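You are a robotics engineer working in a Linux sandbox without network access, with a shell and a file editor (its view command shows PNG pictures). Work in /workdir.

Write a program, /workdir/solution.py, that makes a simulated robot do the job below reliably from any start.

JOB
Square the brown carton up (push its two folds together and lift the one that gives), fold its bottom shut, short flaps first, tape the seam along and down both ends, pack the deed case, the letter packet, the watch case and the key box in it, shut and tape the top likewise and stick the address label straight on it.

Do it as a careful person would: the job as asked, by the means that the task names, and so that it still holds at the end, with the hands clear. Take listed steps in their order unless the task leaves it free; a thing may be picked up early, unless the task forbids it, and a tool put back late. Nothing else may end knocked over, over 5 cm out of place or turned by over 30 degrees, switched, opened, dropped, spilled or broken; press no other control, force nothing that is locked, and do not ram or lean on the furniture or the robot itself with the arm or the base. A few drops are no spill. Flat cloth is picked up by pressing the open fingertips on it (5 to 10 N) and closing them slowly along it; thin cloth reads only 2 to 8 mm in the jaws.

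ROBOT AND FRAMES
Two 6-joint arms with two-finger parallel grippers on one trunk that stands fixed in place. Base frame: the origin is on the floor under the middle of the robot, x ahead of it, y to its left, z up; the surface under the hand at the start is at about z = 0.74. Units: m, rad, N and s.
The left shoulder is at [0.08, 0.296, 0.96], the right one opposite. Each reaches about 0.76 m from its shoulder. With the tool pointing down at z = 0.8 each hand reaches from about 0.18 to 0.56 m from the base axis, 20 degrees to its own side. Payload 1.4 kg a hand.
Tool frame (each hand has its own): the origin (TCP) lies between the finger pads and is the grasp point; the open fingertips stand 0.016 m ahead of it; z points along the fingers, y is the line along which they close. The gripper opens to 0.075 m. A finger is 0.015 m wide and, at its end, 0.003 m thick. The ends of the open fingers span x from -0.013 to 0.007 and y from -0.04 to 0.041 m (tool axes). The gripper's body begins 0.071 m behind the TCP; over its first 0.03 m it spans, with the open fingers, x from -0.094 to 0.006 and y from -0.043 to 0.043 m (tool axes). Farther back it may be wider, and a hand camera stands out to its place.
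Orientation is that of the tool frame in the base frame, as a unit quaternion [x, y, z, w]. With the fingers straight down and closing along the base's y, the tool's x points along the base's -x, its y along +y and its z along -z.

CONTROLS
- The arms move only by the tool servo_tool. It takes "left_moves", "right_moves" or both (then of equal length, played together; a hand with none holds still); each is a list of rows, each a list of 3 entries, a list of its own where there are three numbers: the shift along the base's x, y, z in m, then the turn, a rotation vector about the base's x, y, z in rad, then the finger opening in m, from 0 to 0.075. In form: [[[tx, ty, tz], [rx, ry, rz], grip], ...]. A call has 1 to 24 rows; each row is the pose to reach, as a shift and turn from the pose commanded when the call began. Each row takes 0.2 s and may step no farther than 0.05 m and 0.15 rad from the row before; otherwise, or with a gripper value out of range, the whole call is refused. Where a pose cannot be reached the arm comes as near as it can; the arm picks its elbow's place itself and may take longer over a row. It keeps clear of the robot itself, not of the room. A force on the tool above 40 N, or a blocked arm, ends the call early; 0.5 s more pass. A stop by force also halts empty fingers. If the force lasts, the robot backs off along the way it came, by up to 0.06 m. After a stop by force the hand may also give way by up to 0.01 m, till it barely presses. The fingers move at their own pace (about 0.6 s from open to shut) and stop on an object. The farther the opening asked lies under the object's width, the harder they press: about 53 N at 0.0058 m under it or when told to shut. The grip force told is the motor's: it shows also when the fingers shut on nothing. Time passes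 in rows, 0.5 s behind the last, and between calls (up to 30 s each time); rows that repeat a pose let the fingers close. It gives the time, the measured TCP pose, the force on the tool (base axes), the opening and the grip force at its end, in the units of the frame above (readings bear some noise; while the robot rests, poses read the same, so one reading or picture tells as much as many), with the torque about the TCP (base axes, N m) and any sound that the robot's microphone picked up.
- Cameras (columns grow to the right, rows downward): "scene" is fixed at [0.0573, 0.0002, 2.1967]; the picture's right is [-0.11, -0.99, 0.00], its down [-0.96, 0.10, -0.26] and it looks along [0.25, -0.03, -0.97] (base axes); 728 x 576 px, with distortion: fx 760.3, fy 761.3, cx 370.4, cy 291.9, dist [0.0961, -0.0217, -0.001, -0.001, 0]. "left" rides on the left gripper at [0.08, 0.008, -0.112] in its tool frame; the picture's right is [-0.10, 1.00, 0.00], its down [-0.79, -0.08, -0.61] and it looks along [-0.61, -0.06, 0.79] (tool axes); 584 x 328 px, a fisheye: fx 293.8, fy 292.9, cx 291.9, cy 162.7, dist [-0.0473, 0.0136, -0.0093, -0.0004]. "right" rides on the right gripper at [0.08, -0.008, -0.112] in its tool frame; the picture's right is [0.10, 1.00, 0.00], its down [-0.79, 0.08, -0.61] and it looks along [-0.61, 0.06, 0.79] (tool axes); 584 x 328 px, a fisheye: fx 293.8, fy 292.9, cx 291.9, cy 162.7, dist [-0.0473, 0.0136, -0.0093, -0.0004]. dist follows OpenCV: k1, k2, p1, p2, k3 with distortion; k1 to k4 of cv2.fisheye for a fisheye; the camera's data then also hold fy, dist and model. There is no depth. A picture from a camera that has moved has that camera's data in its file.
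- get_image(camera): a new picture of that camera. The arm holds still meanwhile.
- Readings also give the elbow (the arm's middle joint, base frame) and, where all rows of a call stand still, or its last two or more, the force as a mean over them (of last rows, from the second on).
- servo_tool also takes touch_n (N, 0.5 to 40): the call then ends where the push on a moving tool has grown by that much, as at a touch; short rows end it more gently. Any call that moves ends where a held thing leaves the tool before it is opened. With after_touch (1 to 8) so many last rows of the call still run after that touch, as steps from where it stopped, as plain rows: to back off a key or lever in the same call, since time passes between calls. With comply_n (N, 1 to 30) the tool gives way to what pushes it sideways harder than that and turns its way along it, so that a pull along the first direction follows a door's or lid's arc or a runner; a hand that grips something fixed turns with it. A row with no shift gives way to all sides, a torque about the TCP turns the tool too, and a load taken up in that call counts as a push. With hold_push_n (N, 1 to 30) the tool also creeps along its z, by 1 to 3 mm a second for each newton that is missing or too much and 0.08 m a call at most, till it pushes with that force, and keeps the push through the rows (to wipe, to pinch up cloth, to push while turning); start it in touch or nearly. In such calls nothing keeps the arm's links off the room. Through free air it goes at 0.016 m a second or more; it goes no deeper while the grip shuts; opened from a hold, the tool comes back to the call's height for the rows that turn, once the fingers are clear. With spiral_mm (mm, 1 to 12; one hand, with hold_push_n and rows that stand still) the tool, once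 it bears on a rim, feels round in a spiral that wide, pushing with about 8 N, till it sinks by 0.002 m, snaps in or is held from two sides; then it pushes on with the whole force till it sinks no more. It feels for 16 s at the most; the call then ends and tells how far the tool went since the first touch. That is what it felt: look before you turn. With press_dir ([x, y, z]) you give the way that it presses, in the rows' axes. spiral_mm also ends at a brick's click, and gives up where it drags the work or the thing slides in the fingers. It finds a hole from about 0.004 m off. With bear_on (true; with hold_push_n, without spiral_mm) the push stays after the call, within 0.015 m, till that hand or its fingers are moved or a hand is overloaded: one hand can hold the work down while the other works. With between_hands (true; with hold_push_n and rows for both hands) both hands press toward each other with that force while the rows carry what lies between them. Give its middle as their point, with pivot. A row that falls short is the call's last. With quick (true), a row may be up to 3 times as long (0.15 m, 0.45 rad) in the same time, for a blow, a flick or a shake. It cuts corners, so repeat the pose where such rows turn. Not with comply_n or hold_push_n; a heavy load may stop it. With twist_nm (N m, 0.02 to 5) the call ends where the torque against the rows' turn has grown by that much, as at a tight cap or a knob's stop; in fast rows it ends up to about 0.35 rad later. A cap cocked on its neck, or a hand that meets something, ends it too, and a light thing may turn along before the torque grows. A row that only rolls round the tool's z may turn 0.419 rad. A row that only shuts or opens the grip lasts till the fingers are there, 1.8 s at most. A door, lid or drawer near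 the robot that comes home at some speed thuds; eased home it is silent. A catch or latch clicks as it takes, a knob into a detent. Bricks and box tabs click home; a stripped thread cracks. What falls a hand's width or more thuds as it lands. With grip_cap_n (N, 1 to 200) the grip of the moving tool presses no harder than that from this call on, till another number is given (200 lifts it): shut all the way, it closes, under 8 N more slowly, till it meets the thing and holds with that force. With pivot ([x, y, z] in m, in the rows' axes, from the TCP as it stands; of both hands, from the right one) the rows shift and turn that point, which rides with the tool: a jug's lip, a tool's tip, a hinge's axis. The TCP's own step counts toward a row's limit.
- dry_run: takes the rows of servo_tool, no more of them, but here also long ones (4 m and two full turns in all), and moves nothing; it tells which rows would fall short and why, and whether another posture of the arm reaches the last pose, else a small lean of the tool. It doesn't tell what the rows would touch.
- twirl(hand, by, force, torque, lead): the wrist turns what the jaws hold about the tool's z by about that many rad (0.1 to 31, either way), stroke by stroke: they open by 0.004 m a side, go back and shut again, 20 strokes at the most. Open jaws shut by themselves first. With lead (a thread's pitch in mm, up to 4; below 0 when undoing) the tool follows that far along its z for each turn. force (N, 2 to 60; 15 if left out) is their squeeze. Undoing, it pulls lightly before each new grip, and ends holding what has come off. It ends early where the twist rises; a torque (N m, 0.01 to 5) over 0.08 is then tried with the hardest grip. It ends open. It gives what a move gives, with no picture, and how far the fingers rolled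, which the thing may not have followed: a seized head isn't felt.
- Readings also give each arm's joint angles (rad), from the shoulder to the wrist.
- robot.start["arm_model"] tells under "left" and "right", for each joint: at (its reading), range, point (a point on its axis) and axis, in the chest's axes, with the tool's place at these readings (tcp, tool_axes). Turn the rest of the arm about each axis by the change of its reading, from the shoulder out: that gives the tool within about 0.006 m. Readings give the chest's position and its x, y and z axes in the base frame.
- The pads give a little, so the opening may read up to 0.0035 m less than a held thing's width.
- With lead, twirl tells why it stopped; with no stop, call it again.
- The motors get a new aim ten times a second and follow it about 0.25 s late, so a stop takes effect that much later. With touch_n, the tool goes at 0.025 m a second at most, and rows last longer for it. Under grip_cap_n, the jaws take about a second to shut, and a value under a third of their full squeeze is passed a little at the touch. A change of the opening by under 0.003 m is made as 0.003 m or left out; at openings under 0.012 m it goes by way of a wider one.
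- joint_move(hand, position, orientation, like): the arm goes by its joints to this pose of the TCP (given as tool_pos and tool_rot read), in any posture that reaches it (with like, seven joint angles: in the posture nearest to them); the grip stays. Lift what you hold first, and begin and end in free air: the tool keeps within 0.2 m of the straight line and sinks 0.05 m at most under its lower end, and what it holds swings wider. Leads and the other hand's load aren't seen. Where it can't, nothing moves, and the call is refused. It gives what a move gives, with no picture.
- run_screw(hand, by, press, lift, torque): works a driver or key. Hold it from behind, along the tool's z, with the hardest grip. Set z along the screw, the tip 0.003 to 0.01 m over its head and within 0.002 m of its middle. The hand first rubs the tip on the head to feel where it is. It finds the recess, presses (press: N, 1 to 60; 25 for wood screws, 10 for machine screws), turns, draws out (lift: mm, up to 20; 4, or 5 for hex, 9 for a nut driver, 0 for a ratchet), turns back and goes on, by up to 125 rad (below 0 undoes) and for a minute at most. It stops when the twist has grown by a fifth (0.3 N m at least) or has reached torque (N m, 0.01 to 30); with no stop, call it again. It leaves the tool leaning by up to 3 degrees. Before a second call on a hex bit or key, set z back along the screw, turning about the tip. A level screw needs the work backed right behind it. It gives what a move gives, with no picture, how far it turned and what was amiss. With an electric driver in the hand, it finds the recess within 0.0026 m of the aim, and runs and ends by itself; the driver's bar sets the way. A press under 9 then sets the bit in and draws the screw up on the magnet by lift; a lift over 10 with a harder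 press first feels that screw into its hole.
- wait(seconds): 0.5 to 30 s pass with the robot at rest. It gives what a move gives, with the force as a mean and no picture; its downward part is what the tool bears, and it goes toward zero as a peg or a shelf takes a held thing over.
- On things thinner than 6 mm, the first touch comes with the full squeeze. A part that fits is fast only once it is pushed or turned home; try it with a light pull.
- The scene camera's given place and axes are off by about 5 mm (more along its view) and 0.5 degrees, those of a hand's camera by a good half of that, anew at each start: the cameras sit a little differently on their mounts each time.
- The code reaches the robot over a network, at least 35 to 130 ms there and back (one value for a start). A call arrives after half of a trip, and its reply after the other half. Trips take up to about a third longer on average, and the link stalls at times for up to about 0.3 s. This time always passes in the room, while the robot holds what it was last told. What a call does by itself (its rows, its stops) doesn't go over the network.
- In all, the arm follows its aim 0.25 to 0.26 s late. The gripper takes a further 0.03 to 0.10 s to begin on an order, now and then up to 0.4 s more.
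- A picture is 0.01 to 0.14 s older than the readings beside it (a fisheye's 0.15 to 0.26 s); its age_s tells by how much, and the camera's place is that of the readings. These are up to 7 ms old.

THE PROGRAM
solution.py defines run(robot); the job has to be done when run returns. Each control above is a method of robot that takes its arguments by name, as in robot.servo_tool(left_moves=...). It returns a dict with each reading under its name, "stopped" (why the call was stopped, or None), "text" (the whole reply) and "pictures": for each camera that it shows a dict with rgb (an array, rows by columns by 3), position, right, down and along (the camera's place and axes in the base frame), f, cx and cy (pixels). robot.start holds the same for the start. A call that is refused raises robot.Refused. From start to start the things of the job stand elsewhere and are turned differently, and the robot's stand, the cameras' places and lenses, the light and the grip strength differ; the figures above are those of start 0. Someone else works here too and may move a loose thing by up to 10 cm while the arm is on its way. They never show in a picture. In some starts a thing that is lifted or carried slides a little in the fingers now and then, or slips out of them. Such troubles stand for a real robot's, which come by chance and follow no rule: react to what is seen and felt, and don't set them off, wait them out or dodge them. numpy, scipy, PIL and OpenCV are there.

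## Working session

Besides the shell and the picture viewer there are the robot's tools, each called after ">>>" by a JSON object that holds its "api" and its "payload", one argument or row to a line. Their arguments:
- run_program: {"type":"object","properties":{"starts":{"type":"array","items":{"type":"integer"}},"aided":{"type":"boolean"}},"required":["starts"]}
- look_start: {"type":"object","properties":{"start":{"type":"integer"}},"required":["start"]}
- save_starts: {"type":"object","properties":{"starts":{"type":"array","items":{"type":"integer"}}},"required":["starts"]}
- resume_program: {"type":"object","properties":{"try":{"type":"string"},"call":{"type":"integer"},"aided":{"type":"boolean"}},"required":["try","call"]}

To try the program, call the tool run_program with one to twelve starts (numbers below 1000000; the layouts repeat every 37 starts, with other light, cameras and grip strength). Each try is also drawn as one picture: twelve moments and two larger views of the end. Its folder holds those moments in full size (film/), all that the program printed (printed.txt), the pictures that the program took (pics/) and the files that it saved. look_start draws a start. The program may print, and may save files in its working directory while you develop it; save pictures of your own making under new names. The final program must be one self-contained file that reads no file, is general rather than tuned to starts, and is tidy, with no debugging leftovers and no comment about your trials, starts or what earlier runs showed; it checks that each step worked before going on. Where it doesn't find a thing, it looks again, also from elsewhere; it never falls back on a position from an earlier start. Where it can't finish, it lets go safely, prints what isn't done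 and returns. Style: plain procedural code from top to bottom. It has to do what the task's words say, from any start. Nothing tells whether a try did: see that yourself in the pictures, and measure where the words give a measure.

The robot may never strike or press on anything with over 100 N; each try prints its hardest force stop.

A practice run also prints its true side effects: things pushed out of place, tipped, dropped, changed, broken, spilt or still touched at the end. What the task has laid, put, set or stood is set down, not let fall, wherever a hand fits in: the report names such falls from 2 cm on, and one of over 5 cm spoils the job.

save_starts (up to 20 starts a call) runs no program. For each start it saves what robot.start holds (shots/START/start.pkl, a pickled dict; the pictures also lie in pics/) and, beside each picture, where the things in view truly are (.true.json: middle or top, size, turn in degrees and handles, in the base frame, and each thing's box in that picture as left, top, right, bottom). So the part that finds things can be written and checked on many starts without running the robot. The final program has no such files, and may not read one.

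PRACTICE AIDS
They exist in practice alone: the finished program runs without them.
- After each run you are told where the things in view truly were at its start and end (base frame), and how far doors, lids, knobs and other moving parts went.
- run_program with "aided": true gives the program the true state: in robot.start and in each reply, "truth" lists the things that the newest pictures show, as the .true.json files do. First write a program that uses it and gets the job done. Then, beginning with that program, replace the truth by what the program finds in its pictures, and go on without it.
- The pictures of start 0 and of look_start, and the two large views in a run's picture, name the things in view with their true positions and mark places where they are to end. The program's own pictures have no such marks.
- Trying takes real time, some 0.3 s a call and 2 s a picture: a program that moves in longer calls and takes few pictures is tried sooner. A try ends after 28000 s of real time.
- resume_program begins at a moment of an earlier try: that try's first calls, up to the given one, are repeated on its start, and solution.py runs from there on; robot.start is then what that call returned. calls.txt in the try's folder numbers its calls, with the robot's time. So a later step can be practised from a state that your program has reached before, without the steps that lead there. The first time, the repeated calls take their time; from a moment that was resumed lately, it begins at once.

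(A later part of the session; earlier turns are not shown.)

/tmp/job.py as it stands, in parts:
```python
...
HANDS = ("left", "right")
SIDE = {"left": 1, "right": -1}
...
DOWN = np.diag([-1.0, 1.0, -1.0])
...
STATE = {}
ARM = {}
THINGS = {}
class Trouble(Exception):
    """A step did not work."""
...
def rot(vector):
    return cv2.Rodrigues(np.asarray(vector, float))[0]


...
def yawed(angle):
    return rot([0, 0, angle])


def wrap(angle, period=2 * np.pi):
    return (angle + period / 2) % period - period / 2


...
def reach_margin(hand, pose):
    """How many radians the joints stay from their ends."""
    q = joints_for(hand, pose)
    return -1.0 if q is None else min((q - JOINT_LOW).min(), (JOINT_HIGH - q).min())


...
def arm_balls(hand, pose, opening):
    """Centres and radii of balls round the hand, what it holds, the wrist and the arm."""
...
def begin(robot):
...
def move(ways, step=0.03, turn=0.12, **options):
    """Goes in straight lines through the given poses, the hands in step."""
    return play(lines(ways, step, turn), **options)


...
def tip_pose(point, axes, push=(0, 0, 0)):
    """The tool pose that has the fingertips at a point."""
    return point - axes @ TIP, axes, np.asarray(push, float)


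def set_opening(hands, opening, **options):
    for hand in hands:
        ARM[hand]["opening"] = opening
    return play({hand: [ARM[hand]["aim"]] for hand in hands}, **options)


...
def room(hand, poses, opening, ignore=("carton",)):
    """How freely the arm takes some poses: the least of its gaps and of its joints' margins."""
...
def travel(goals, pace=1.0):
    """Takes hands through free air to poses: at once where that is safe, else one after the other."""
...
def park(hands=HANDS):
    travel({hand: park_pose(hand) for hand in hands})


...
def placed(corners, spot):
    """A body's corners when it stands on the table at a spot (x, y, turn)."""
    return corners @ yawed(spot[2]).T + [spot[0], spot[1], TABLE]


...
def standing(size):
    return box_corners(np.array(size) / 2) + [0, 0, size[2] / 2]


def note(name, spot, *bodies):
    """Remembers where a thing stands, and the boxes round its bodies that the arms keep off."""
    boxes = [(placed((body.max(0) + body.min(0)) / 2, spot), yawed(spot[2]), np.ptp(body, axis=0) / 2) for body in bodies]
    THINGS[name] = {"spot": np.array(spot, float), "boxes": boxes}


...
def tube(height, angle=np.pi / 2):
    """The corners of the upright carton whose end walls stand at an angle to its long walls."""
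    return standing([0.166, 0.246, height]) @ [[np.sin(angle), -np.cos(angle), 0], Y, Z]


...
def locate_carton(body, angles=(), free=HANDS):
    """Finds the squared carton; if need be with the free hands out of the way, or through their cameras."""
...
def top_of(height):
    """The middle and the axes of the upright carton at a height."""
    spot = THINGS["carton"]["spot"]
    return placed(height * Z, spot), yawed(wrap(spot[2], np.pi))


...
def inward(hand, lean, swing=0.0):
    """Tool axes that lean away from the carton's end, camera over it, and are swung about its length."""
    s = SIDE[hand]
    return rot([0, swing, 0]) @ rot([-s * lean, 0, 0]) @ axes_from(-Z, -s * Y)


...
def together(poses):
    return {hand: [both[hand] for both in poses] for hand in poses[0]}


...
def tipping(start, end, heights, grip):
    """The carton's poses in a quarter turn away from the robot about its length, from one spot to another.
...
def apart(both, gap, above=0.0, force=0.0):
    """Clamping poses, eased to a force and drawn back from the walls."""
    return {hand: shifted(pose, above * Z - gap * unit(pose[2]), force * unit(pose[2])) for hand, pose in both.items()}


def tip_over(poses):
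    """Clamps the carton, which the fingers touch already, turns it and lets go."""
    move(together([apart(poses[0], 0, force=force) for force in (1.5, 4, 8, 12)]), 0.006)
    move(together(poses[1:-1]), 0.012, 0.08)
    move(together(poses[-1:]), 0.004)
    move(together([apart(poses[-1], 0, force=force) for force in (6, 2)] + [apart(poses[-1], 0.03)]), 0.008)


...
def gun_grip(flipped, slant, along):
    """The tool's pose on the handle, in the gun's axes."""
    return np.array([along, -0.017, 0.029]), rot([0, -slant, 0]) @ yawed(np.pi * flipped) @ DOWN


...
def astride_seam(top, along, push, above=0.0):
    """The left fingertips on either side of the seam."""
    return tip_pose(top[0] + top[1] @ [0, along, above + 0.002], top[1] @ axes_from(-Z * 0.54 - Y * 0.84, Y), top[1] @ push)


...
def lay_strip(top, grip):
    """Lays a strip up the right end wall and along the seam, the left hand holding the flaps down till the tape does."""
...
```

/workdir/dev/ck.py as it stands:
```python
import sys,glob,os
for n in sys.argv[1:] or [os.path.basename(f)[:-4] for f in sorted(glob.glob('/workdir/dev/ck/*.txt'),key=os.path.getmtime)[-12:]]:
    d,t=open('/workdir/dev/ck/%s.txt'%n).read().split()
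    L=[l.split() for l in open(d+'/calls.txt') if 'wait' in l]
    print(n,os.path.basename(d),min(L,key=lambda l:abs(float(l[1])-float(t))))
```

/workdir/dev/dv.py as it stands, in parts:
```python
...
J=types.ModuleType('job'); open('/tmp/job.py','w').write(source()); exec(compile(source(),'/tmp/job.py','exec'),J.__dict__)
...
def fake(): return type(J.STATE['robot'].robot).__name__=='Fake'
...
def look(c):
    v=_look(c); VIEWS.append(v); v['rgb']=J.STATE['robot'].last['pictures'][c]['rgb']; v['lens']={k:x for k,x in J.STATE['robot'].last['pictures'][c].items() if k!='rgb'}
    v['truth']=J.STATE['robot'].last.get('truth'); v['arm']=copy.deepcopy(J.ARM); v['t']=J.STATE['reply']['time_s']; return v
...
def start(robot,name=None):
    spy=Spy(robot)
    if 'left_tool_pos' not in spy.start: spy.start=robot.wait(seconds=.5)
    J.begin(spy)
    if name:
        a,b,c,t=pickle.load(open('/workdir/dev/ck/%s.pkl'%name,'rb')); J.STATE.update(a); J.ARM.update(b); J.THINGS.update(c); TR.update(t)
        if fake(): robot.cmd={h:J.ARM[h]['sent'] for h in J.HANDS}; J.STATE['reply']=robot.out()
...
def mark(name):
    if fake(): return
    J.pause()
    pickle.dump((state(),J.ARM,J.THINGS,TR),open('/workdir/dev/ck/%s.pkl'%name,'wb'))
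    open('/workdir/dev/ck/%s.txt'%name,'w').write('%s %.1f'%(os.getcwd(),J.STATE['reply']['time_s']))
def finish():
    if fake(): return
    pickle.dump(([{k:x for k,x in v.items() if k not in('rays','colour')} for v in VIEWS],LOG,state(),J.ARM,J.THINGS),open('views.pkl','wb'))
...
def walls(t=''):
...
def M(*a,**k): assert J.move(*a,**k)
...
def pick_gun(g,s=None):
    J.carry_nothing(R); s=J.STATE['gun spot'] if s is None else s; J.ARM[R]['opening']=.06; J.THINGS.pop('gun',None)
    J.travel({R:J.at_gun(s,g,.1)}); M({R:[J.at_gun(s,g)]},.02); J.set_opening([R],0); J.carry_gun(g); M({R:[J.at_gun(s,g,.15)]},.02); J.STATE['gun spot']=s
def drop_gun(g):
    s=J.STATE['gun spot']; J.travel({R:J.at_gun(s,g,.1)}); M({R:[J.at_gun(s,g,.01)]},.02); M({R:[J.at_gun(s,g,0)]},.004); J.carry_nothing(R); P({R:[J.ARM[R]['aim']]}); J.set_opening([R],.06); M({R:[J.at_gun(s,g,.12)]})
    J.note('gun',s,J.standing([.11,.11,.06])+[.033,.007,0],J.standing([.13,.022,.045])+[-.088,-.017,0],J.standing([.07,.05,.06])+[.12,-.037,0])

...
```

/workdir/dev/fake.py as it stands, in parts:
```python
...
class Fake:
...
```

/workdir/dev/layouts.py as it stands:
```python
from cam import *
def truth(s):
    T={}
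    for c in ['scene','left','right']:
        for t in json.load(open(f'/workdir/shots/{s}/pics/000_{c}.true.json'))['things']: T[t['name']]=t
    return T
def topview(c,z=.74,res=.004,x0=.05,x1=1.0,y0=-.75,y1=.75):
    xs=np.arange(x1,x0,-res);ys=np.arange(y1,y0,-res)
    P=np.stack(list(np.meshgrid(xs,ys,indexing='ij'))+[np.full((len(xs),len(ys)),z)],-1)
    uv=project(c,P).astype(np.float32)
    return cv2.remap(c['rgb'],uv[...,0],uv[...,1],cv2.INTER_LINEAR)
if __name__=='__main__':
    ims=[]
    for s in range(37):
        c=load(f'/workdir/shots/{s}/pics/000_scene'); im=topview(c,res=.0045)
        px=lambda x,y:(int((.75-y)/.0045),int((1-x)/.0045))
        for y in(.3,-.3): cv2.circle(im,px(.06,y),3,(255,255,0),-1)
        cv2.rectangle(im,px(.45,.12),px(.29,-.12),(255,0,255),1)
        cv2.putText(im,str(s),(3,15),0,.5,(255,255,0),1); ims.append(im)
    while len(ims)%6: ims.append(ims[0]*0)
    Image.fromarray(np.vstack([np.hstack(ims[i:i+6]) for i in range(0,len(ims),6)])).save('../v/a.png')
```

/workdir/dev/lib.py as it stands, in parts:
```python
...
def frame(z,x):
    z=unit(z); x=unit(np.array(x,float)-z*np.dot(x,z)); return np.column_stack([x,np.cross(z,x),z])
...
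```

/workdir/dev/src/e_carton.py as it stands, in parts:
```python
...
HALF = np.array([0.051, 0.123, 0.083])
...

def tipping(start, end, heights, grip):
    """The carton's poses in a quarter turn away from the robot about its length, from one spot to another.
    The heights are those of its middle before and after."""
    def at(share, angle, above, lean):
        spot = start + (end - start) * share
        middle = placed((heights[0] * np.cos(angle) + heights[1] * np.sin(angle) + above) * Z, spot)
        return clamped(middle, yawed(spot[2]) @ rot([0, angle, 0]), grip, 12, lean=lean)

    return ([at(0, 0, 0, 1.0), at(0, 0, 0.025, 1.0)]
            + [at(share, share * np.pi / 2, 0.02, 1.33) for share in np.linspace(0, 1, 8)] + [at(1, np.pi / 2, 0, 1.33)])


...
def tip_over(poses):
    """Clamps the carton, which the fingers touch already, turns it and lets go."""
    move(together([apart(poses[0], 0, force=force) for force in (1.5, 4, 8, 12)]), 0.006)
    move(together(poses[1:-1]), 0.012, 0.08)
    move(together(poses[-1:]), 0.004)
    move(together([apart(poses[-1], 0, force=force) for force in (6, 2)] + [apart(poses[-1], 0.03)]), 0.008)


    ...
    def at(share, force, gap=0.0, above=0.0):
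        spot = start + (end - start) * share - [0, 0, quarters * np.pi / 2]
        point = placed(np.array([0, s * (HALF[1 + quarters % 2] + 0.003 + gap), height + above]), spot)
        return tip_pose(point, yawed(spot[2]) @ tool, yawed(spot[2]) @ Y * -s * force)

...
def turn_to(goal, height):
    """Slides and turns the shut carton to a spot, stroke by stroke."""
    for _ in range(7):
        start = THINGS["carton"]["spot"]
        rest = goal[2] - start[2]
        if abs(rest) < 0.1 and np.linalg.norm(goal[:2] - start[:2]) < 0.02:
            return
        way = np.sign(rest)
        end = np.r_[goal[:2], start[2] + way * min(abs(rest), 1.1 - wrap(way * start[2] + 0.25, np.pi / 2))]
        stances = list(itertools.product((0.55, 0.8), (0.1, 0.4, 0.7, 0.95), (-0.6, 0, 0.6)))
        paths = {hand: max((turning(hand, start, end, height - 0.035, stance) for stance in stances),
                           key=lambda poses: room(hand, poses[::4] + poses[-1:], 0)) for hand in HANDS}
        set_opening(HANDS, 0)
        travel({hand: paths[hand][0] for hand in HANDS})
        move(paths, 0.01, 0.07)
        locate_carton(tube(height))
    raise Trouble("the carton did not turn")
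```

>>> {"api": "resume_program", "payload": {
  "try": "057_start19",
  "call": 158,
  "aided": true
}}

```text
start 19: the program ran to its end; ended at 317 s after 38 calls; force stops 0; side effects: none; picture: runs/067_start19/film.png
truly, at the start (base frame, m): brown carton middle [0.45, 0.122, 0.742], turned -94.0 degrees; deed case middle [0.489, -0.445, 0.758], turned 113.0 degrees; brown carton inside top [0.405, 0.125, 0.823], turned -94.0 degrees; letter packet middle [0.308, 0.481, 0.752], turned 110.0 degrees; watch case middle [0.425, 0.538, 0.756], turned -101.0 degrees; key box middle [0.429, 0.348, 0.753], turned 77.0 degrees; address label middle [0.54, 0.38, 0.815], turned -90.0 degrees; brown carton back bottom flap middle [0.348, -0.031, 0.751], turned to 0.0 degrees (shut 90.0, open 0.0); brown carton front bottom flap middle [0.359, 0.128, 0.742], turned to 0.0 degrees (shut 90.0, open 0.0); brown carton back wall middle [0.439, -0.037, 0.751], turned to 178.0 degrees (shut 90.0, open 0.0); brown carton left bottom flap middle [0.365, 0.168, 0.748], turned to 0.0 degrees (shut 90.0, open 0.0); brown carton left wall middle [0.453, 0.162, 0.748], turned to 2.0 degrees (shut 90.0, open 0.0); label feeder middle [0.566, 0.38, 0.777], turned -90.0 degrees; brown carton back top flap middle [0.53, -0.043, 0.751], turned to 0.0 degrees (shut 90.0, open 0.0); brown carton left top flap middle [0.54, 0.157, 0.748], turned to 0.0 degrees (shut 90.0, open 0.0); brown carton front top flap middle [0.541, 0.116, 0.742], turned to 0.0 degrees (shut 90.0, open 0.0)
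truly, at the end (base frame, m): brown carton middle [0.362, -0.078, 0.871], turned -41.0 degrees; deed case middle [0.489, -0.445, 0.758], turned 113.0 degrees; brown carton inside top [0.416, -0.016, 0.916], turned -41.0 degrees; letter packet middle [0.308, 0.481, 0.752], turned 110.0 degrees; watch case middle [0.425, 0.538, 0.756], turned -101.0 degrees; key box middle [0.429, 0.348, 0.753], turned 77.0 degrees; address label middle [0.54, 0.38, 0.815], turned -90.0 degrees; brown carton front bottom flap middle [0.389, -0.047, 0.922], turned to 90.3 degrees (shut 90.0, open 0.0); brown carton left bottom flap middle [0.355, 0.038, 0.918], turned to 90.0 degrees (shut 90.0, open 0.0); brown carton left wall middle [0.324, 0.064, 0.871], turned to 90.3 degrees (shut 90.0, open 0.0); brown carton right bottom flap middle [0.477, -0.07, 0.918], turned to 90.0 degrees (shut 90.0, open 0.0); brown carton right wall middle [0.508, -0.096, 0.871], turned to 90.3 degrees (shut 90.0, open 0.0); brown carton back bottom flap middle [0.443, 0.015, 0.922], turned to 90.3 degrees (shut 90.0, open 0.0); brown carton back wall middle [0.469, 0.046, 0.871], turned to 89.7 degrees (shut 90.0, open 0.0); brown carton front top flap middle [0.363, -0.077, 0.78], turned to 0.9 degrees (shut 90.0, open 0.0); brown carton left top flap middle [0.324, 0.064, 0.784], turned to 0.0 degrees (shut 90.0, open 0.0)
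truly, parts that move: brown carton back bottom flap turns from 90 (shut) to 0 (open) degrees: 0 at the start, 0 to 90.3 on the way, 90.3 at the end; brown carton front bottom flap turns from 90 (shut) to 0 (open) degrees: 0 at the start, 0 to 90.3 on the way, 90.3 at the end; brown carton back wall turns from 90 (shut) to 0 (open) degrees: 178 at the start, 89.5 to 178 on the way, 89.7 at the end; brown carton left bottom flap turns from 90 (shut) to 0 (open) degrees: 0 at the start, 0 to 90 on the way, 90 at the end; brown carton left wall turns from 90 (shut) to 0 (open) degrees: 2 at the start, 2 to 90.5 on the way, 90.3 at the end; brown carton back top flap turns from 90 (shut) to 0 (open) degrees: 0 at the start, 0 to 0.5 on the way, 0.5 at the end; brown carton left top flap turns from 90 (shut) to 0 (open) degrees: 0 at the start, 0 to 0 on the way, 0 at the end; brown carton front top flap turns from 90 (shut) to 0 (open) degrees: 0 at the start, 0 to 1.8 on the way, 0.9 at the end
  carton t232 90 [ 0.409 -0.005 -0.105] 1.00 [  0.553   0.773   8.099 200.   ] true ([0.413, -0.006, 0.916], -96.0) lb 90 rb 90 fb 90 bb 90 ft 2
  carton t234 90 [ 0.409 -0.006 -0.106] 1.00 [  0.515   0.731   7.583 200.   ] true ([0.413, -0.006, 0.916], -96.0) lb 90 rb 90 fb 90 bb 90 ft 2
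rip rip rip rip    NOTE t278 heard: snap
  carton t289 90 [ 0.408 -0.006 -0.107] 0.99 [  0.616   1.125   8.707 200.   ] true ([0.413, -0.006, 0.916], -96.0) rb 90 fb 90 bb 90 ft 2
  carton t304 None [ 0.408 -0.006 -0.107] 0.11 [  2.777   2.577  33.206 200.   ] true ([0.416, -0.016, 0.916], -41.0) lb 90 rb 90 fb 90 bb 90
  carton t308 None [ 0.408 -0.006 -0.107] 0.12 [  1.988   2.019  21.557 200.   ] true ([0.416, -0.016, 0.916], -41.0)
  carton t317 None [ 0.408 -0.006 -0.107] 0.14 [  1.035   1.031  11.236 200.   ] true ([0.416, -0.016, 0.916], -41.0) lb 90 rb 90 fb 90 bb 90
the carton is not to be seen as it should stand
end t317 [-0.6, 0.4, -0.1] [-0.2, 0.8, 0.2] a [90.3] l[0.324, 0.064, 0.871] r[0.508, -0.096, 0.871] lb 90 rb 90 fb 90 bb 90
```

```bash
cd /workdir; python - <<'E'
p='dev/src/e_carton.py'; s=open(p).read()
s=s.replace('''        move(paths, 0.01, 0.07)
''','''        move(paths, 0.01, 0.07)
        note("carton", end, tube(height))
''')
open(p,'w').write(s)
E
python dev/ck.py strip19
cat > solution.py <<'E'
import sys; sys.path.insert(0,'/workdir/dev')
from dv import *
def run(robot):
    start(robot,'strip19')
    try:
        H=.1836; g=J.gun_grip(1,.2,-.038)
        J.turn_to(np.array([.41,.02,np.pi]),H); J.look(L); mark('turned19'); top=J.top_of(H)
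        J.ARM[L]['opening']=.05; J.travel({L:J.astride_seam(top,.15,0*Z,.04)}); J.look(L); M({L:[J.astride_seam(top,.1,0*Z,.01),J.astride_seam(top,.1,-10*Z)]},.01)
        pick_gun(g); J.lay_strip(top,g); J.STATE['gun spot']=np.array([.33,-.47,rad(60)]); drop_gun(g); J.locate_carton(J.tube(H)); mark('taped19')
    except (J.Trouble,AssertionError) as e: print(e); walls('end')
    finally: finish()
E
python dev/fake.py 19
```

```text
strip19 067_start19 ['181', '290.4', 's', 'wait']
   WARN {('r', 'deed case'): (-0.011, 4, 5)} run:9
   WARN {('r', 'deed case'): (-0.012, 0, 3)} run:9
time 99.2
```

```bash
cd /workdir; sed -i 's/\[.33,-.47,rad(60)\]/[.29,-.48,rad(65)]/' solution.py; python dev/fake.py 19
```

```text
time 99.0
```

>>> {"api": "resume_program", "payload": {
  "try": "067_start19",
  "call": 181,
  "aided": true
}}

```text
start 19: the program ran to its end; ended at 398 s after 42 calls; force stops 0; side effects: none; picture: runs/068_start19/film.png
truly, at the start (base frame, m): brown carton middle [0.45, 0.122, 0.742], turned -94.0 degrees; deed case middle [0.489, -0.445, 0.758], turned 113.0 degrees; brown carton inside top [0.405, 0.125, 0.823], turned -94.0 degrees; letter packet middle [0.308, 0.481, 0.752], turned 110.0 degrees; watch case middle [0.425, 0.538, 0.756], turned -101.0 degrees; key box middle [0.429, 0.348, 0.753], turned 77.0 degrees; address label middle [0.54, 0.38, 0.815], turned -90.0 degrees; brown carton back bottom flap middle [0.348, -0.031, 0.751], turned to 0.0 degrees (shut 90.0, open 0.0); brown carton front bottom flap middle [0.359, 0.128, 0.742], turned to 0.0 degrees (shut 90.0, open 0.0); brown carton back wall middle [0.439, -0.037, 0.751], turned to 178.0 degrees (shut 90.0, open 0.0); brown carton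 left bottom flap middle [0.365, 0.168, 0.748], turned to 0.0 degrees (shut 90.0, open 0.0); brown carton left wall middle [0.453, 0.162, 0.748], turned to 2.0 degrees (shut 90.0, open 0.0); label feeder middle [0.566, 0.38, 0.777], turned -90.0 degrees; brown carton back top flap middle [0.53, -0.043, 0.751], turned to 0.0 degrees (shut 90.0, open 0.0); brown carton left top flap middle [0.54, 0.157, 0.748], turned to 0.0 degrees (shut 90.0, open 0.0); brown carton front top flap middle [0.541, 0.116, 0.742], turned to 0.0 degrees (shut 90.0, open 0.0)
truly, at the end (base frame, m): brown carton middle [0.501, 0.021, 0.871], turned 90.0 degrees; deed case middle [0.489, -0.445, 0.758], turned 113.0 degrees; brown carton inside top [0.419, 0.022, 0.916], turned 90.0 degrees; letter packet middle [0.308, 0.481, 0.752], turned 110.0 degrees; watch case middle [0.425, 0.538, 0.756], turned -101.0 degrees; key box middle [0.429, 0.348, 0.753], turned 77.0 degrees; address label middle [0.54, 0.38, 0.815], turned -90.0 degrees; red tape gun middle [0.304, -0.478, 0.769], turned 66.0 degrees; brown carton left wall middle [0.418, -0.101, 0.871], turned to 90.3 degrees (shut 90.0, open 0.0)
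truly, parts that move: brown carton back bottom flap turns from 90 (shut) to 0 (open) degrees: 0 at the start, 0 to 90.3 on the way, 90.3 at the end; brown carton front bottom flap turns from 90 (shut) to 0 (open) degrees: 0 at the start, 0 to 90.3 on the way, 90.3 at the end; brown carton back wall turns from 90 (shut) to 0 (open) degrees: 178 at the start, 89.5 to 178 on the way, 89.7 at the end; brown carton left bottom flap turns from 90 (shut) to 0 (open) degrees: 0 at the start, 0 to 90 on the way, 90 at the end; brown carton left wall turns from 90 (shut) to 0 (open) degrees: 2 at the start, 2 to 90.5 on the way, 90.3 at the end; brown carton back top flap turns from 90 (shut) to 0 (open) degrees: 0 at the start, 0 to 0.7 on the way, 0.7 at the end; brown carton left top flap turns from 90 (shut) to 0 (open) degrees: 0 at the start, 0 to 0 on the way, 0 at the end; brown carton front top flap turns from 90 (shut) to 0 (open) degrees: 0 at the start, 0 to 1.8 on the way, 0.4 at the end
  carton t304 90 [0.409 0.025 0.848] 0.99 [  0.865   0.836   6.092 200.   ] true ([0.416, 0.025, 0.916], -41.0) lb 90 rb 90 fb 90 bb 90
  carton t322 90 [0.413 0.025 2.461] 0.95 [  0.642   0.655   7.456 200.   ] true ([0.419, 0.028, 0.916], 51.0) lb 90 rb 90 fb 90 bb 90
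  carton t337 90 [0.414 0.018 3.134] 1.00 [  0.676   0.974   8.983 200.   ] true ([0.419, 0.022, 0.916], 90.0) lb 90 rb 90 fb 90 bb 90
rip rip rip rip    NOTE t386 heard: snap
  carton t397 90 [0.414 0.018 3.135] 0.99 [  0.76    0.837   9.739 200.   ] true ([0.419, 0.022, 0.916], 90.0)
```

```bash
cd /workdir; python dev/sheet.py 068 left,scene 2 1 - -4:
```

```text
/workdir/runs/068_start19 4 (1456, 1152)
```

View /workdir/v/a.png

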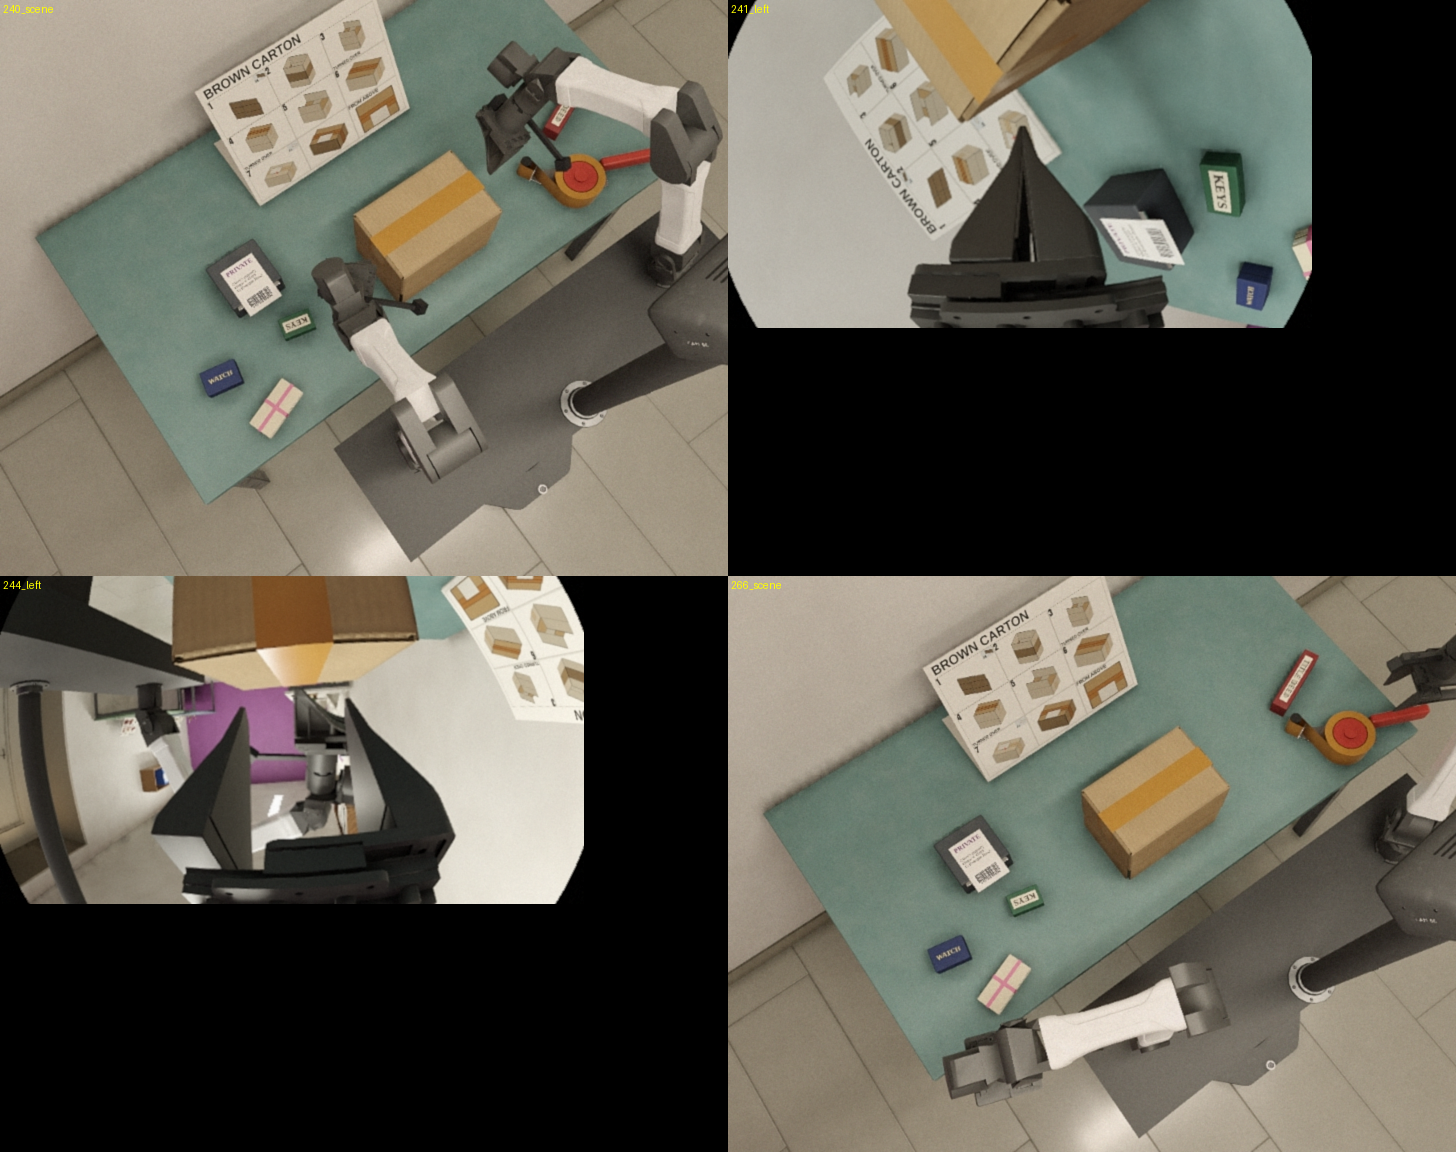

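```bash
cd /workdir; python dev/ck.py taped19
cat > solution.py <<'E'
import sys; sys.path.insert(0,'/workdir/dev')
from dv import *
def run(robot):
    start(robot,'taped19')
    try:
        H=.1836; LY=J.standing([H,.246,.166])-[.0392,0,0]
        for heights,grip,body,end in (((.131,.083),(-.02,0,-1.13),LY,[.42,.02,0]),((.083,.0526),(-.018,.025,-1.13),J.tube(H),[.40,.02,0])):
            s=J.THINGS['carton']['spot'].copy(); s[2]=J.wrap(s[2],np.pi); end=np.array(end)
            poses=J.tipping(s,end,heights,grip); print([round(J.room(h,[p[h] for p in poses],.06),3) for h in J.HANDS])
            J.set_opening(J.HANDS,.06); J.travel(J.apart(poses[0],.03)); M(J.together([J.apart(poses[0],0)]),.01)
            J.tip_over(poses); J.note('carton',end,body); J.locate_carton(body)
        J.park(); J.locate_carton(body); mark('open19')
    except (J.Trouble,AssertionError) as e: print(e); walls('end')
    finally: finish()
E
python dev/fake.py 19
```

```text
taped19 068_start19 ['223', '398.2', 's', 'wait']
[np.float64(-0.007), np.float64(0.024)]
   WARN {('l', 'feeder'): (-0.002, 28, 29)} run:11 tip_over:830
   WARN {('l', 'feeder'): (-0.002, 5, 6), ('l', 'key box'): (-0.007, 5, 6)} run:11 tip_over:831
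   WARN {('l', 'key box'): (-0.021, 5, 6), ('l', 'feeder'): (-0.002, 1, 6)} run:11 tip_over:832
[np.float64(-0.039), np.float64(-0.039)]
   WARN {('l', 'key box'): (-0.021, 0, 1)} run:10 set_opening:284
   WARN {('l', 'feeder'): (-0.015, 24, 29), ('l', 'key box'): (-0.012, 28, 29)} run:11 tip_over:830
   WARN {('l', 'key box'): (-0.021, 5, 6), ('l', 'feeder'): (-0.008, 0, 6), ('l', 'table'): (-0.015, 5, 6), ('r', 'table'): (-0.015, 5, 6)} run:11 tip_over:831
   WARN {('l', 'table'): (-0.022, 5, 6), ('l', 'key box'): (-0.032, 5, 6), ('l', 'feeder'): (-0.008, 0, 6), ('r', 'table'): (-0.015, 5, 6), ('r', 'deed case'): (-0.001, 5, 6)} run:11 tip_over:832
   WARN {('l', 'key box'): (-0.011, 0, 18)} run:12 park:373 travel:365
time 41.599999999999994
```

```bash
cd /workdir; cat > /tmp/s3.py <<'E'
import sys; sys.path.insert(0,'/workdir/dev')
from dv import *
import fake as F, itertools
J.begin(F.Fake(19))
SW=np.arange(-2.0,1.61,.3)
for flip in (0,1):
  for c in ((.41,0,.82),):
    print(flip,c,'\n     ',' '.join('%9.1f'%s for s in SW))
    for lean in (.75,.9,1.05,1.2,1.35):
        row=[]
        for sw in SW:
            A=J.inward(L,lean,sw)@J.yawed(np.pi*flip); p=J.tip_pose(np.array(c)+[0,.123,0],A); B=J.arm_balls(L,p,.06); m=J.reach_margin(L,p)
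            row.append('%5.2f %3.0f'%(m,((B[0][6:,2]-B[1][6:]).min()-c[2])*1000) if m>0 else '    .    ')
        print('%.2f '%lean,' '.join(row))
E
python /tmp/s3.py
```

```text
0 (0.41, 0, 0.82) 
           -2.0      -1.7      -1.4      -1.1      -0.8      -0.5      -0.2       0.1       0.4       0.7       1.0       1.3       1.6
0.75      .         .         .      0.11 -52  0.41 -44  0.40 -33  0.40 -22  0.40 -18  0.41 -30  0.10 -40     .         .         .    
0.90      .         .         .      0.18 -59  0.46 -54  0.45 -47  0.45 -37  0.45 -33  0.45 -44  0.18 -52     .         .         .    
1.05      .         .         .      0.25 -66  0.48 -65  0.48 -60  0.48 -52  0.49 -48  0.49 -58  0.25 -64     .         .         .    
1.20      .         .         .      0.31 -72  0.32 -75  0.33 -73  0.33 -66  0.34 -63  0.34 -72  0.32 -75     .         .         .    
1.35      .         .      0.02 -67  0.16 -79  0.17 -85  0.17 -85  0.18 -80  0.19 -77  0.20 -84  0.20 -88  0.08 -99     .         .    
1 (0.41, 0, 0.82) 
           -2.0      -1.7      -1.4      -1.1      -0.8      -0.5      -0.2       0.1       0.4       0.7       1.0       1.3       1.6
0.75      .         .         .         .      0.34  -6  0.57   6  0.81  10  0.79  11  0.42   8     .         .         .         .    
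0.90      .         .         .         .      0.35 -18  0.57 -15  0.69 -13  0.64 -13  0.49 -14  0.03 -17     .         .         .    
1.05      .         .         .         .      0.39 -35  0.56 -37  0.52 -38  0.49 -38  0.46 -37  0.11 -36     .         .         .    
1.20      .         .         .      0.05 -45  0.40 -52  0.38 -58  0.35 -61  0.33 -62  0.32 -59  0.19 -54     .         .         .    
1.35      .         .         .      0.13 -55  0.21 -69  0.20 -79  0.19 -85  0.18 -85  0.18 -81  0.17 -73     .         .         .    
```

```bash
cd /workdir; sed -n 5,30p runs/044_start19/solution.py | cut -c1-260; tail -8 runs/044_start19/printed.txt | cut -c1-220; sed -n 5,30p runs/045_start19/solution.py | cut -c1-260;  cat runs/045_start19/printed.txt | cut -c1-220
```

```text
    try:
        QUIET.update(['gun'])
        s0=J.THINGS['carton']['spot']; s1=np.array([.415,.075,0]); T=J.together; F=J.folds_held
        for h in J.HANDS: J.ARM[h]['opening']=0
        J.travel(F(s0,0,lean=.1,gap=.012,above=.06)); J.move(T([F(s0,0,lean=.1,gap=.012,above=.01)]))
        J.move(T([F(s0,0,lean=.1,gap=.012),F(s0,6,lean=.1)]),step=.004)
        J.move(T([F(s1,6,lean=.1)]),step=.015); J.move(T([F(s1,0,gap=.006)]))
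        J.play(T([F(s1,f) for f in np.linspace(2,16,6)]+[F(s1,16,a) for a in np.linspace(.035,.2,5)]))
        J.play(T([F(s1,np.interp(a,[.2,.6,1.57],[14,6,6]),a) for a in np.linspace(.2,np.pi/2,16)])); walls('up'); mark('sq19')
        mid=J.placed(np.array([0,0,.083]),s1); A=J.yawed(s1[2]); g=(0,.025,-1.13)
        C=lambda f,gap=0,g=g:J.clamped(mid,A,g,f,gap)
        J.move({'left':[F(s1,0,1.57,gap=.02,above=.002)['left'],F(s1,0,1.57,gap=.025,above=.05)['left'],C(0,.02)['left']]}); J.set_opening(['left'],.06)
        J.move({'left':[C(0,.001)['left']]},step=.01)
        J.move({'right':[C(1.5,0,(0,.055,-1.13))['right']]},step=.015,turn=.08)
        J.ARM['right']['opening']=.06; J.move({'right':[C(1.5)['right']]},step=.008)
        J.move(T([C(1.5),C(4),C(8),C(12)]),step=.006); walls('clamp'); mark('clamp19')
        P=lambda f,up,F=12:J.clamped(np.array([.415,.075-.05*f/1.57,.74+.131*np.sin(f)+.083*np.cos(f)+up]),J.rot([0,f,0]),g,F)
        for a,b in ((0,.3),(.3,.8),(.8,np.pi/2)):
            J.move(T([P(f,.015) for f in np.linspace(a,b,5)]),step=.015,turn=.08)
            if (walls(b) or 90)<75: return
        J.move(T([P(np.pi/2,0)]),step=.004); walls('down'); mark('stood19')
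    finally: finish()
up t89 [1.9, 4.7, 3.8] [0.5, -3.2, 8.1] a [93.1] l[0.423, 0.207, 0.827] r[0.425, -0.037, 0.824]
clamp t102 [-0.1, 14.4, 0.4] [-0.1, -14.1, 3.7] a [89.4] l[0.428, 0.202, 0.824] r[0.427, -0.042, 0.824]
0.3 t105 [-0.7, -0.4, 0.5] [-0.1, -0.7, -1.1] a [54.5] l[0.394, 0.202, 0.82] r[0.431, -0.029, 0.885]
    try:
        QUIET.update(['gun']); T=J.together; g=(0,.025,-1.13)
        def P(x,y,f,up,lean=1.0,F=12): return J.clamped(np.array([x,y,.74+.131*np.sin(f)+.083*np.cos(f)+up]),J.rot([0,f,0]),g,F,lean=lean)
        def go(tag,*p):
            J.move(T(list(p)),step=.008,turn=.06)
            if (walls(tag) or 90)<75: raise J.Trouble(tag)
        go('lift',P(.415,.075,0,.025))
        go('back',P(.39,.075,0,.025))
        go('mid',P(.43,.0,0,.025))
        go('lean',P(.43,.0,0,.025,1.33))
        for a,b in ((0,.3),(.3,.8),(.8,np.pi/2)):
            go(b,*[P(.43-.03*f/1.57,-.02*f/1.57,f,.02,1.33) for f in np.linspace(a,b,5)])
        go('down',P(.40,-.02,np.pi/2,0,1.33)); mark('stood19')
    except J.Trouble as e: print(e)
    finally: finish()
lift t104 [0.3, 12.1, -2.3] [0.9, -13.3, 0.0] a [92.0] l[0.424, 0.2, 0.847] r[0.425, -0.043, 0.839]
back t106 [0.6, 12.0, -1.5] [2.1, -13.0, -1.2] a [92.3] l[0.4, 0.199, 0.846] r[0.402, -0.044, 0.836]
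mid t109 [-0.8, 14.3, 0.1] [0.5, -13.3, -0.6] a [91.8] l[0.44, 0.126, 0.847] r[0.443, -0.118, 0.839]
lean t111 [-1.4, 14.5, -0.8] [-0.2, -14.9, 0.8] a [92.2] l[0.441, 0.126, 0.849] r[0.444, -0.117, 0.84]
0.3 t113 [-1.2, 13.2, -1.4] [0.4, -13.6, -0.9] a [92.3] l[0.433, 0.123, 0.877] r[0.434, -0.121, 0.868]
0.8 t117 [-0.8, 14.7, -1.5] [0.3, -15.1, -0.6] a [91.8] l[0.423, 0.116, 0.908] r[0.42, -0.127, 0.905]
1.5707963267948966 t121 [-0.1, 15.3, -0.7] [-1.2, -14.4, -1.0] a [91.2] l[0.405, 0.106, 0.887] r[0.403, -0.137, 0.888]
   NOTE t122 the right forearm leant on something, up to 15 N
down t122 [-1.4, 11.3, 1.8] [-0.2, -11.3, 1.9] a [91.5] l[0.405, 0.106, 0.872] r[0.404, -0.138, 0.878]
```

```bash
cd /workdir; python - <<'E'
p='dev/src/e_carton.py'; s=open(p).read()
s=s.replace('''    def at(share, angle, above, lean):
        spot = start + (end - start) * share
''','''    def at(share, above):
        spot, angle = start + (end - start) * share, share * np.pi / 2
''').replace("grip, 12, lean=lean)","grip, 12, lean=0.8)").replace('''    return ([at(0, 0, 0, 1.0), at(0, 0, 0.025, 1.0)]
            + [at(share, share * np.pi / 2, 0.02, 1.33) for share in np.linspace(0, 1, 8)] + [at(1, np.pi / 2, 0, 1.33)])
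''','''    return [at(0, 0)] + [at(share, 0.025) for share in np.linspace(0, 1, 8)] + [at(1, 0)]
''').replace("[apart(poses[-1], 0.03)]","[apart(poses[-1], 0.01), apart(poses[-1], 0.03, 0.03)]")
open(p,'w').write(s)
E
sed -i 's/(-.02,0,-1.13)/(-.02,0,-.95)/; s/(-.018,.025,-1.13)/(-.02,.03,-1.0)/; s/J.apart(poses\[0\],.03)/J.apart(poses[0],.03,.02)/' solution.py; python dev/fake.py 19
```

```text
[np.float64(0.005), np.float64(0.016)]
   WARN {('l', 'ik'): (-0.037, 8, 9)} run:11 tip_over:831
[np.float64(-0.003), np.float64(0.029)]
   WARN {('l', 'ik'): (-0.037, 0, 1)} run:10 set_opening:284
   WARN {('l', 'feeder'): (-0.003, 6, 7)} run:11 tip_over:830
   WARN {('l', 'feeder'): (-0.005, 3, 9)} run:11 tip_over:831
time 37.8
```

```bash
cd /workdir; sed -i 's/(-.02,0,-.95),LY,\[.42,.02,0\]/(-.02,0,-1.05),LY,[.41,.005,0]/; s/\[.40,.02,0\]/[.40,.005,0]/' solution.py; python dev/fake.py 19
```

```text
[np.float64(0.028), np.float64(0.031)]
[np.float64(0.007), np.float64(0.024)]
time 37.599999999999994
```

>>> {"api": "resume_program", "payload": {
  "try": "068_start19",
  "call": 223,
  "aided": true
}}

```text
start 19: the program ran to its end; ended at 413 s after 7 calls; force stops 1, the hardest at 45 N; side effects: cp carton left bottom is still touched; cp carton front bottom is still touched; picture: runs/069_start19/film.png
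truly, at the start (base frame, m): brown carton middle [0.45, 0.122, 0.742], turned -94.0 degrees; deed case middle [0.489, -0.445, 0.758], turned 113.0 degrees; brown carton inside top [0.405, 0.125, 0.823], turned -94.0 degrees; letter packet middle [0.308, 0.481, 0.752], turned 110.0 degrees; watch case middle [0.425, 0.538, 0.756], turned -101.0 degrees; key box middle [0.429, 0.348, 0.753], turned 77.0 degrees; address label middle [0.54, 0.38, 0.815], turned -90.0 degrees; brown carton back bottom flap middle [0.348, -0.031, 0.751], turned to 0.0 degrees (shut 90.0, open 0.0); brown carton front bottom flap middle [0.359, 0.128, 0.742], turned to 0.0 degrees (shut 90.0, open 0.0); brown carton back wall middle [0.439, -0.037, 0.751], turned to 178.0 degrees (shut 90.0, open 0.0); brown carton left bottom flap middle [0.365, 0.168, 0.748], turned to 0.0 degrees (shut 90.0, open 0.0); brown carton left wall middle [0.453, 0.162, 0.748], turned to 2.0 degrees (shut 90.0, open 0.0); label feeder middle [0.566, 0.38, 0.777], turned -90.0 degrees; brown carton back top flap middle [0.53, -0.043, 0.751], turned to 0.0 degrees (shut 90.0, open 0.0); brown carton left top flap middle [0.54, 0.157, 0.748], turned to 0.0 degrees (shut 90.0, open 0.0); brown carton front top flap middle [0.541, 0.116, 0.742], turned to 0.0 degrees (shut 90.0, open 0.0)
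truly, at the end (base frame, m): brown carton middle [0.529, 0.024, 0.871], turned 93.0 degrees; deed case middle [0.489, -0.445, 0.758], turned 113.0 degrees; brown carton inside top [0.448, 0.02, 0.916], turned 93.0 degrees; letter packet middle [0.308, 0.481, 0.752], turned 110.0 degrees; watch case middle [0.425, 0.538, 0.756], turned -101.0 degrees; key box middle [0.429, 0.348, 0.753], turned 77.0 degrees; address label middle [0.54, 0.38, 0.815], turned -90.0 degrees; brown carton right bottom flap middle [0.444, 0.101, 0.918], turned to 90.0 degrees (shut 90.0, open 0.0); brown carton left bottom flap middle [0.451, -0.061, 0.918], turned to 90.0 degrees (shut 90.0, open 0.0); brown carton left wall middle [0.453, -0.102, 0.871], turned to 90.3 degrees (shut 90.0, open 0.0); brown carton right wall middle [0.442, 0.141, 0.871], turned to 90.3 degrees (shut 90.0, open 0.0); brown carton front bottom flap middle [0.489, 0.022, 0.922], turned to 90.3 degrees (shut 90.0, open 0.0); brown carton back bottom flap middle [0.407, 0.017, 0.922], turned to 90.3 degrees (shut 90.0, open 0.0); brown carton left top flap middle [0.453, -0.102, 0.784], turned to 0.5 degrees (shut 90.0, open 0.0); brown carton back wall middle [0.366, 0.015, 0.871], turned to 89.7 degrees (shut 90.0, open 0.0); brown carton right top flap middle [0.442, 0.142, 0.784], turned to -0.5 degrees (shut 90.0, open 0.0)
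truly, parts that move: brown carton back bottom flap turns from 90 (shut) to 0 (open) degrees: 0 at the start, 0 to 90.3 on the way, 90.3 at the end; brown carton front bottom flap turns from 90 (shut) to 0 (open) degrees: 0 at the start, 0 to 90.3 on the way, 90.3 at the end; brown carton back wall turns from 90 (shut) to 0 (open) degrees: 178 at the start, 89.7 to 178 on the way, 89.7 at the end; brown carton left bottom flap turns from 90 (shut) to 0 (open) degrees: 0 at the start, 0 to 90 on the way, 90 at the end; brown carton left wall turns from 90 (shut) to 0 (open) degrees: 2 at the start, 2 to 90.3 on the way, 90.3 at the end; brown carton back top flap turns from 90 (shut) to 0 (open) degrees: 0 at the start, -4 to 0 on the way, -4 at the end; brown carton left top flap turns from 90 (shut) to 0 (open) degrees: 0 at the start, 0 to 0.5 on the way, 0.5 at the end; brown carton front top flap turns from 90 (shut) to 0 (open) degrees: 0 at the start, 0 to 19 on the way, 5.2 at the end
[np.float64(0.028), np.float64(0.031)]
   STOP t413 stopped in row 4 (left hand): the force on the tool passed its limit at 45 N (the readings are from after the 
stopped in row 4 (left hand): the force on the tool passed its limit at 45 N (the readings are from after the stop); the commanded pose is now the measured one
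end t413 [0.0, 4.9, 7.4] [1.2, -6.0, 4.9] a [90.3] r[0.442, 0.141, 0.871] b[0.366, 0.015, 0.871] lb 90 rb 90 fb 90 bb 90 bt -4
```

View /workdir/runs/069_start19/film.png

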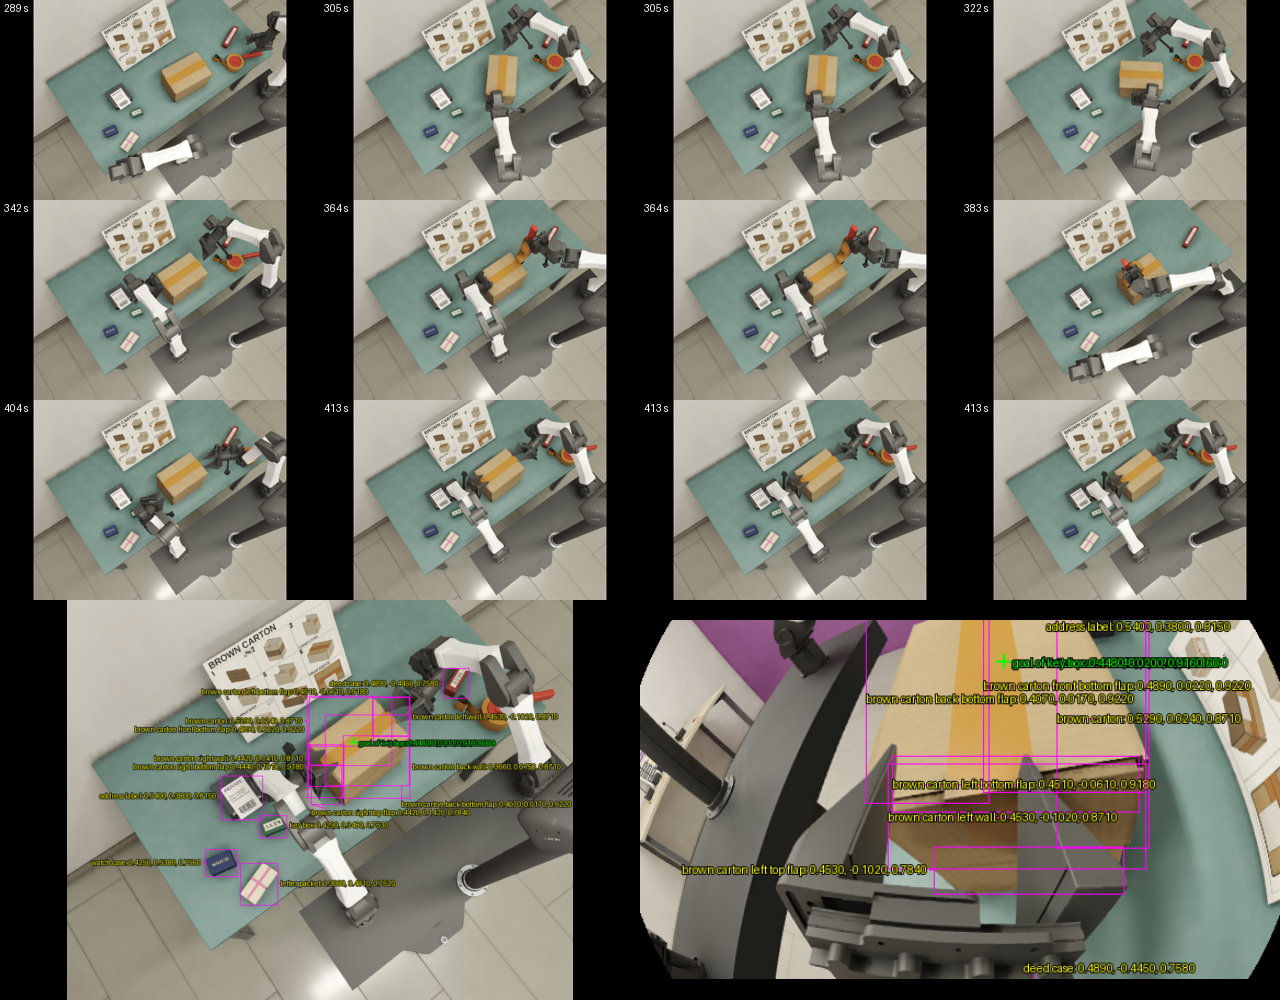

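```bash
cd /workdir; python - <<'E'
p='dev/src/e_carton.py'; s=open(p).read()
a=s.index('def tipping('); 
s=s[:a]+'''def fingertip_way(hand, frames, half, stance):
    """A hand's poses as it comes to a wall, bears on it through some frames (middle, axes) and leaves it."""
    s, (lean, tilt, roll) = SIDE[hand], stance
    tool = rot([0, -tilt, 0]) @ rot([-s * lean, 0, 0]) @ DOWN @ yawed(-s * roll)

    def at(frame, force, gap=0.0, above=0.0):
        out = s * frame[1][:, 1]
        return tip_pose(frame[0] + out * (half + 0.003 + gap) + above * Z, frame[1] @ tool, -force * out)

    first, last = frames[0], frames[-1]
    return ([at(first, 0, 0.03, 0.04), at(first, 0, 0.015), at(first, 0), at(first, 3)] + [at(frame, 7) for frame in frames]
            + [at(last, 0), at(last, 0, 0.015), at(last, 0, 0.03, 0.04)])


def fingertip_ways(frames, half):
    """The roomiest ways for both hands' shut fingers to take the carton by two opposite walls through some frames."""
    stances = list(itertools.product((0.55, 0.8), (0.1, 0.5, 0.85, 1.2), (-0.5, 0.1))) + [(0.8, t, 0.8) for t in (0.1, 0.5, 0.85, 1.2)]
    ways = {hand: [fingertip_way(hand, frames, half, stance) for stance in stances] for hand in HANDS}
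    rooms = {hand: [room(hand, way[::2] + way[-1:], 0) for way in ways[hand]] for hand in HANDS}
    return {hand: ways[hand][np.argmax(rooms[hand])] for hand in HANDS}, min(map(max, rooms.values()))


def carry_carton(frames, half, end, body):
    ways, _ = fingertip_ways(frames, half)
    set_opening(HANDS, 0)
    travel({hand: ways[hand][0] for hand in HANDS})
    move(ways, 0.01, 0.07)
    note("carton", end, body)
    locate_carton(body)


def tipping(start, end, heights, toward):
    """Frames for a quarter turn of the carton away from the robot. Its middle has these heights before and after,
    and it is held so far toward the robot that its own weight turns it too."""
    def at(share, above):
        spot, angle = start + (end - start) * share, share * np.pi / 2
        up = heights[0] * np.cos(angle) + (heights[1] + toward) * np.sin(angle) + above
        return placed(np.array([-toward * np.cos(angle), 0, up]), spot), yawed(spot[2]) @ rot([0, 0.85 * angle, 0])

    return [at(0, 0)] + [at(share, 0.025) for share in np.linspace(0, 1, 7)] + [at(1, 0)]


def turning(start, end, height):
    """Frames for sliding the upright carton from one spot to another, and half its size between the hands."""
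    quarters = round((start[2] + end[2]) / np.pi)
    return ([(placed(height * Z, spot), yawed(spot[2] - quarters * np.pi / 2)) for spot in np.linspace(start, end, 7)],
            HALF[1 + quarters % 2])


def turn_to(goal, height):
    """Slides and turns the shut carton to a spot, stroke by stroke."""
    for _ in range(7):
        start = THINGS["carton"]["spot"]
        rest = goal[2] - start[2]
        if abs(rest) < 0.1 and np.linalg.norm(goal[:2] - start[:2]) < 0.02:
            return
        way = np.sign(rest)
        end = np.r_[goal[:2], start[2] + way * min(abs(rest), 1.1 - wrap(way * start[2] + 0.25, np.pi / 2))]
        carry_carton(*turning(start, end, height - 0.035), end, tube(height))
    raise Trouble("the carton did not turn")
'''
open(p,'w').write(s)
E
cat > solution.py <<'E'
import sys; sys.path.insert(0,'/workdir/dev')
from dv import *
def run(robot):
    start(robot,'taped19')
    try:
        H=.1836; LY=J.standing([H,.246,.166])-[.0392,0,0]
        for heights,toward,body,end in (((.131,.083),.05,LY,[.42,.005,0]),((.083,.0526),.033,J.tube(H),[.40,.005,0])):
            s=J.THINGS['carton']['spot'].copy(); s[2]=J.wrap(s[2],np.pi); end=np.array(end)
            fr=J.tipping(s,end,heights,toward)
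            if fake():
                W,r=J.fingertip_ways(fr,.123); p=W[L][5]; b=J.arm_balls(L,p,0); print(r,p[1],((b[0]-fr[1][0])[:,1]-b[1]-.123)[:26])
            J.carry_carton(fr,.123,end,body)
        J.park(); J.locate_carton(body); mark('open19')
    except (J.Trouble,AssertionError) as e: print(e); walls('end')
    finally: finish()
E
python dev/fake.py 19
```

```text
0.015580054370645814 [[-0.428  0.634  0.645]
 [-0.067  0.689 -0.722]
 [-0.901 -0.352 -0.252]] [-0.     0.002  0.006  0.011  0.014  0.022  0.03   0.044  0.028  0.042  0.036  0.05   0.038  0.072  0.04   0.075  0.042  0.077  0.066  0.084  0.103  0.077  0.067  0.096
  0.095  0.112]
0.019709236294628257 [[-0.846 -0.098  0.523]
 [-0.5    0.485 -0.717]
 [-0.184 -0.869 -0.46 ]] [0.    0.002 0.009 0.013 0.021 0.027 0.036 0.045 0.047 0.057 0.07  0.079 0.047 0.071 0.063 0.087 0.079 0.103 0.083 0.101 0.12  0.057 0.028 0.113 0.111 0.124]
time 32.800000000000004
```

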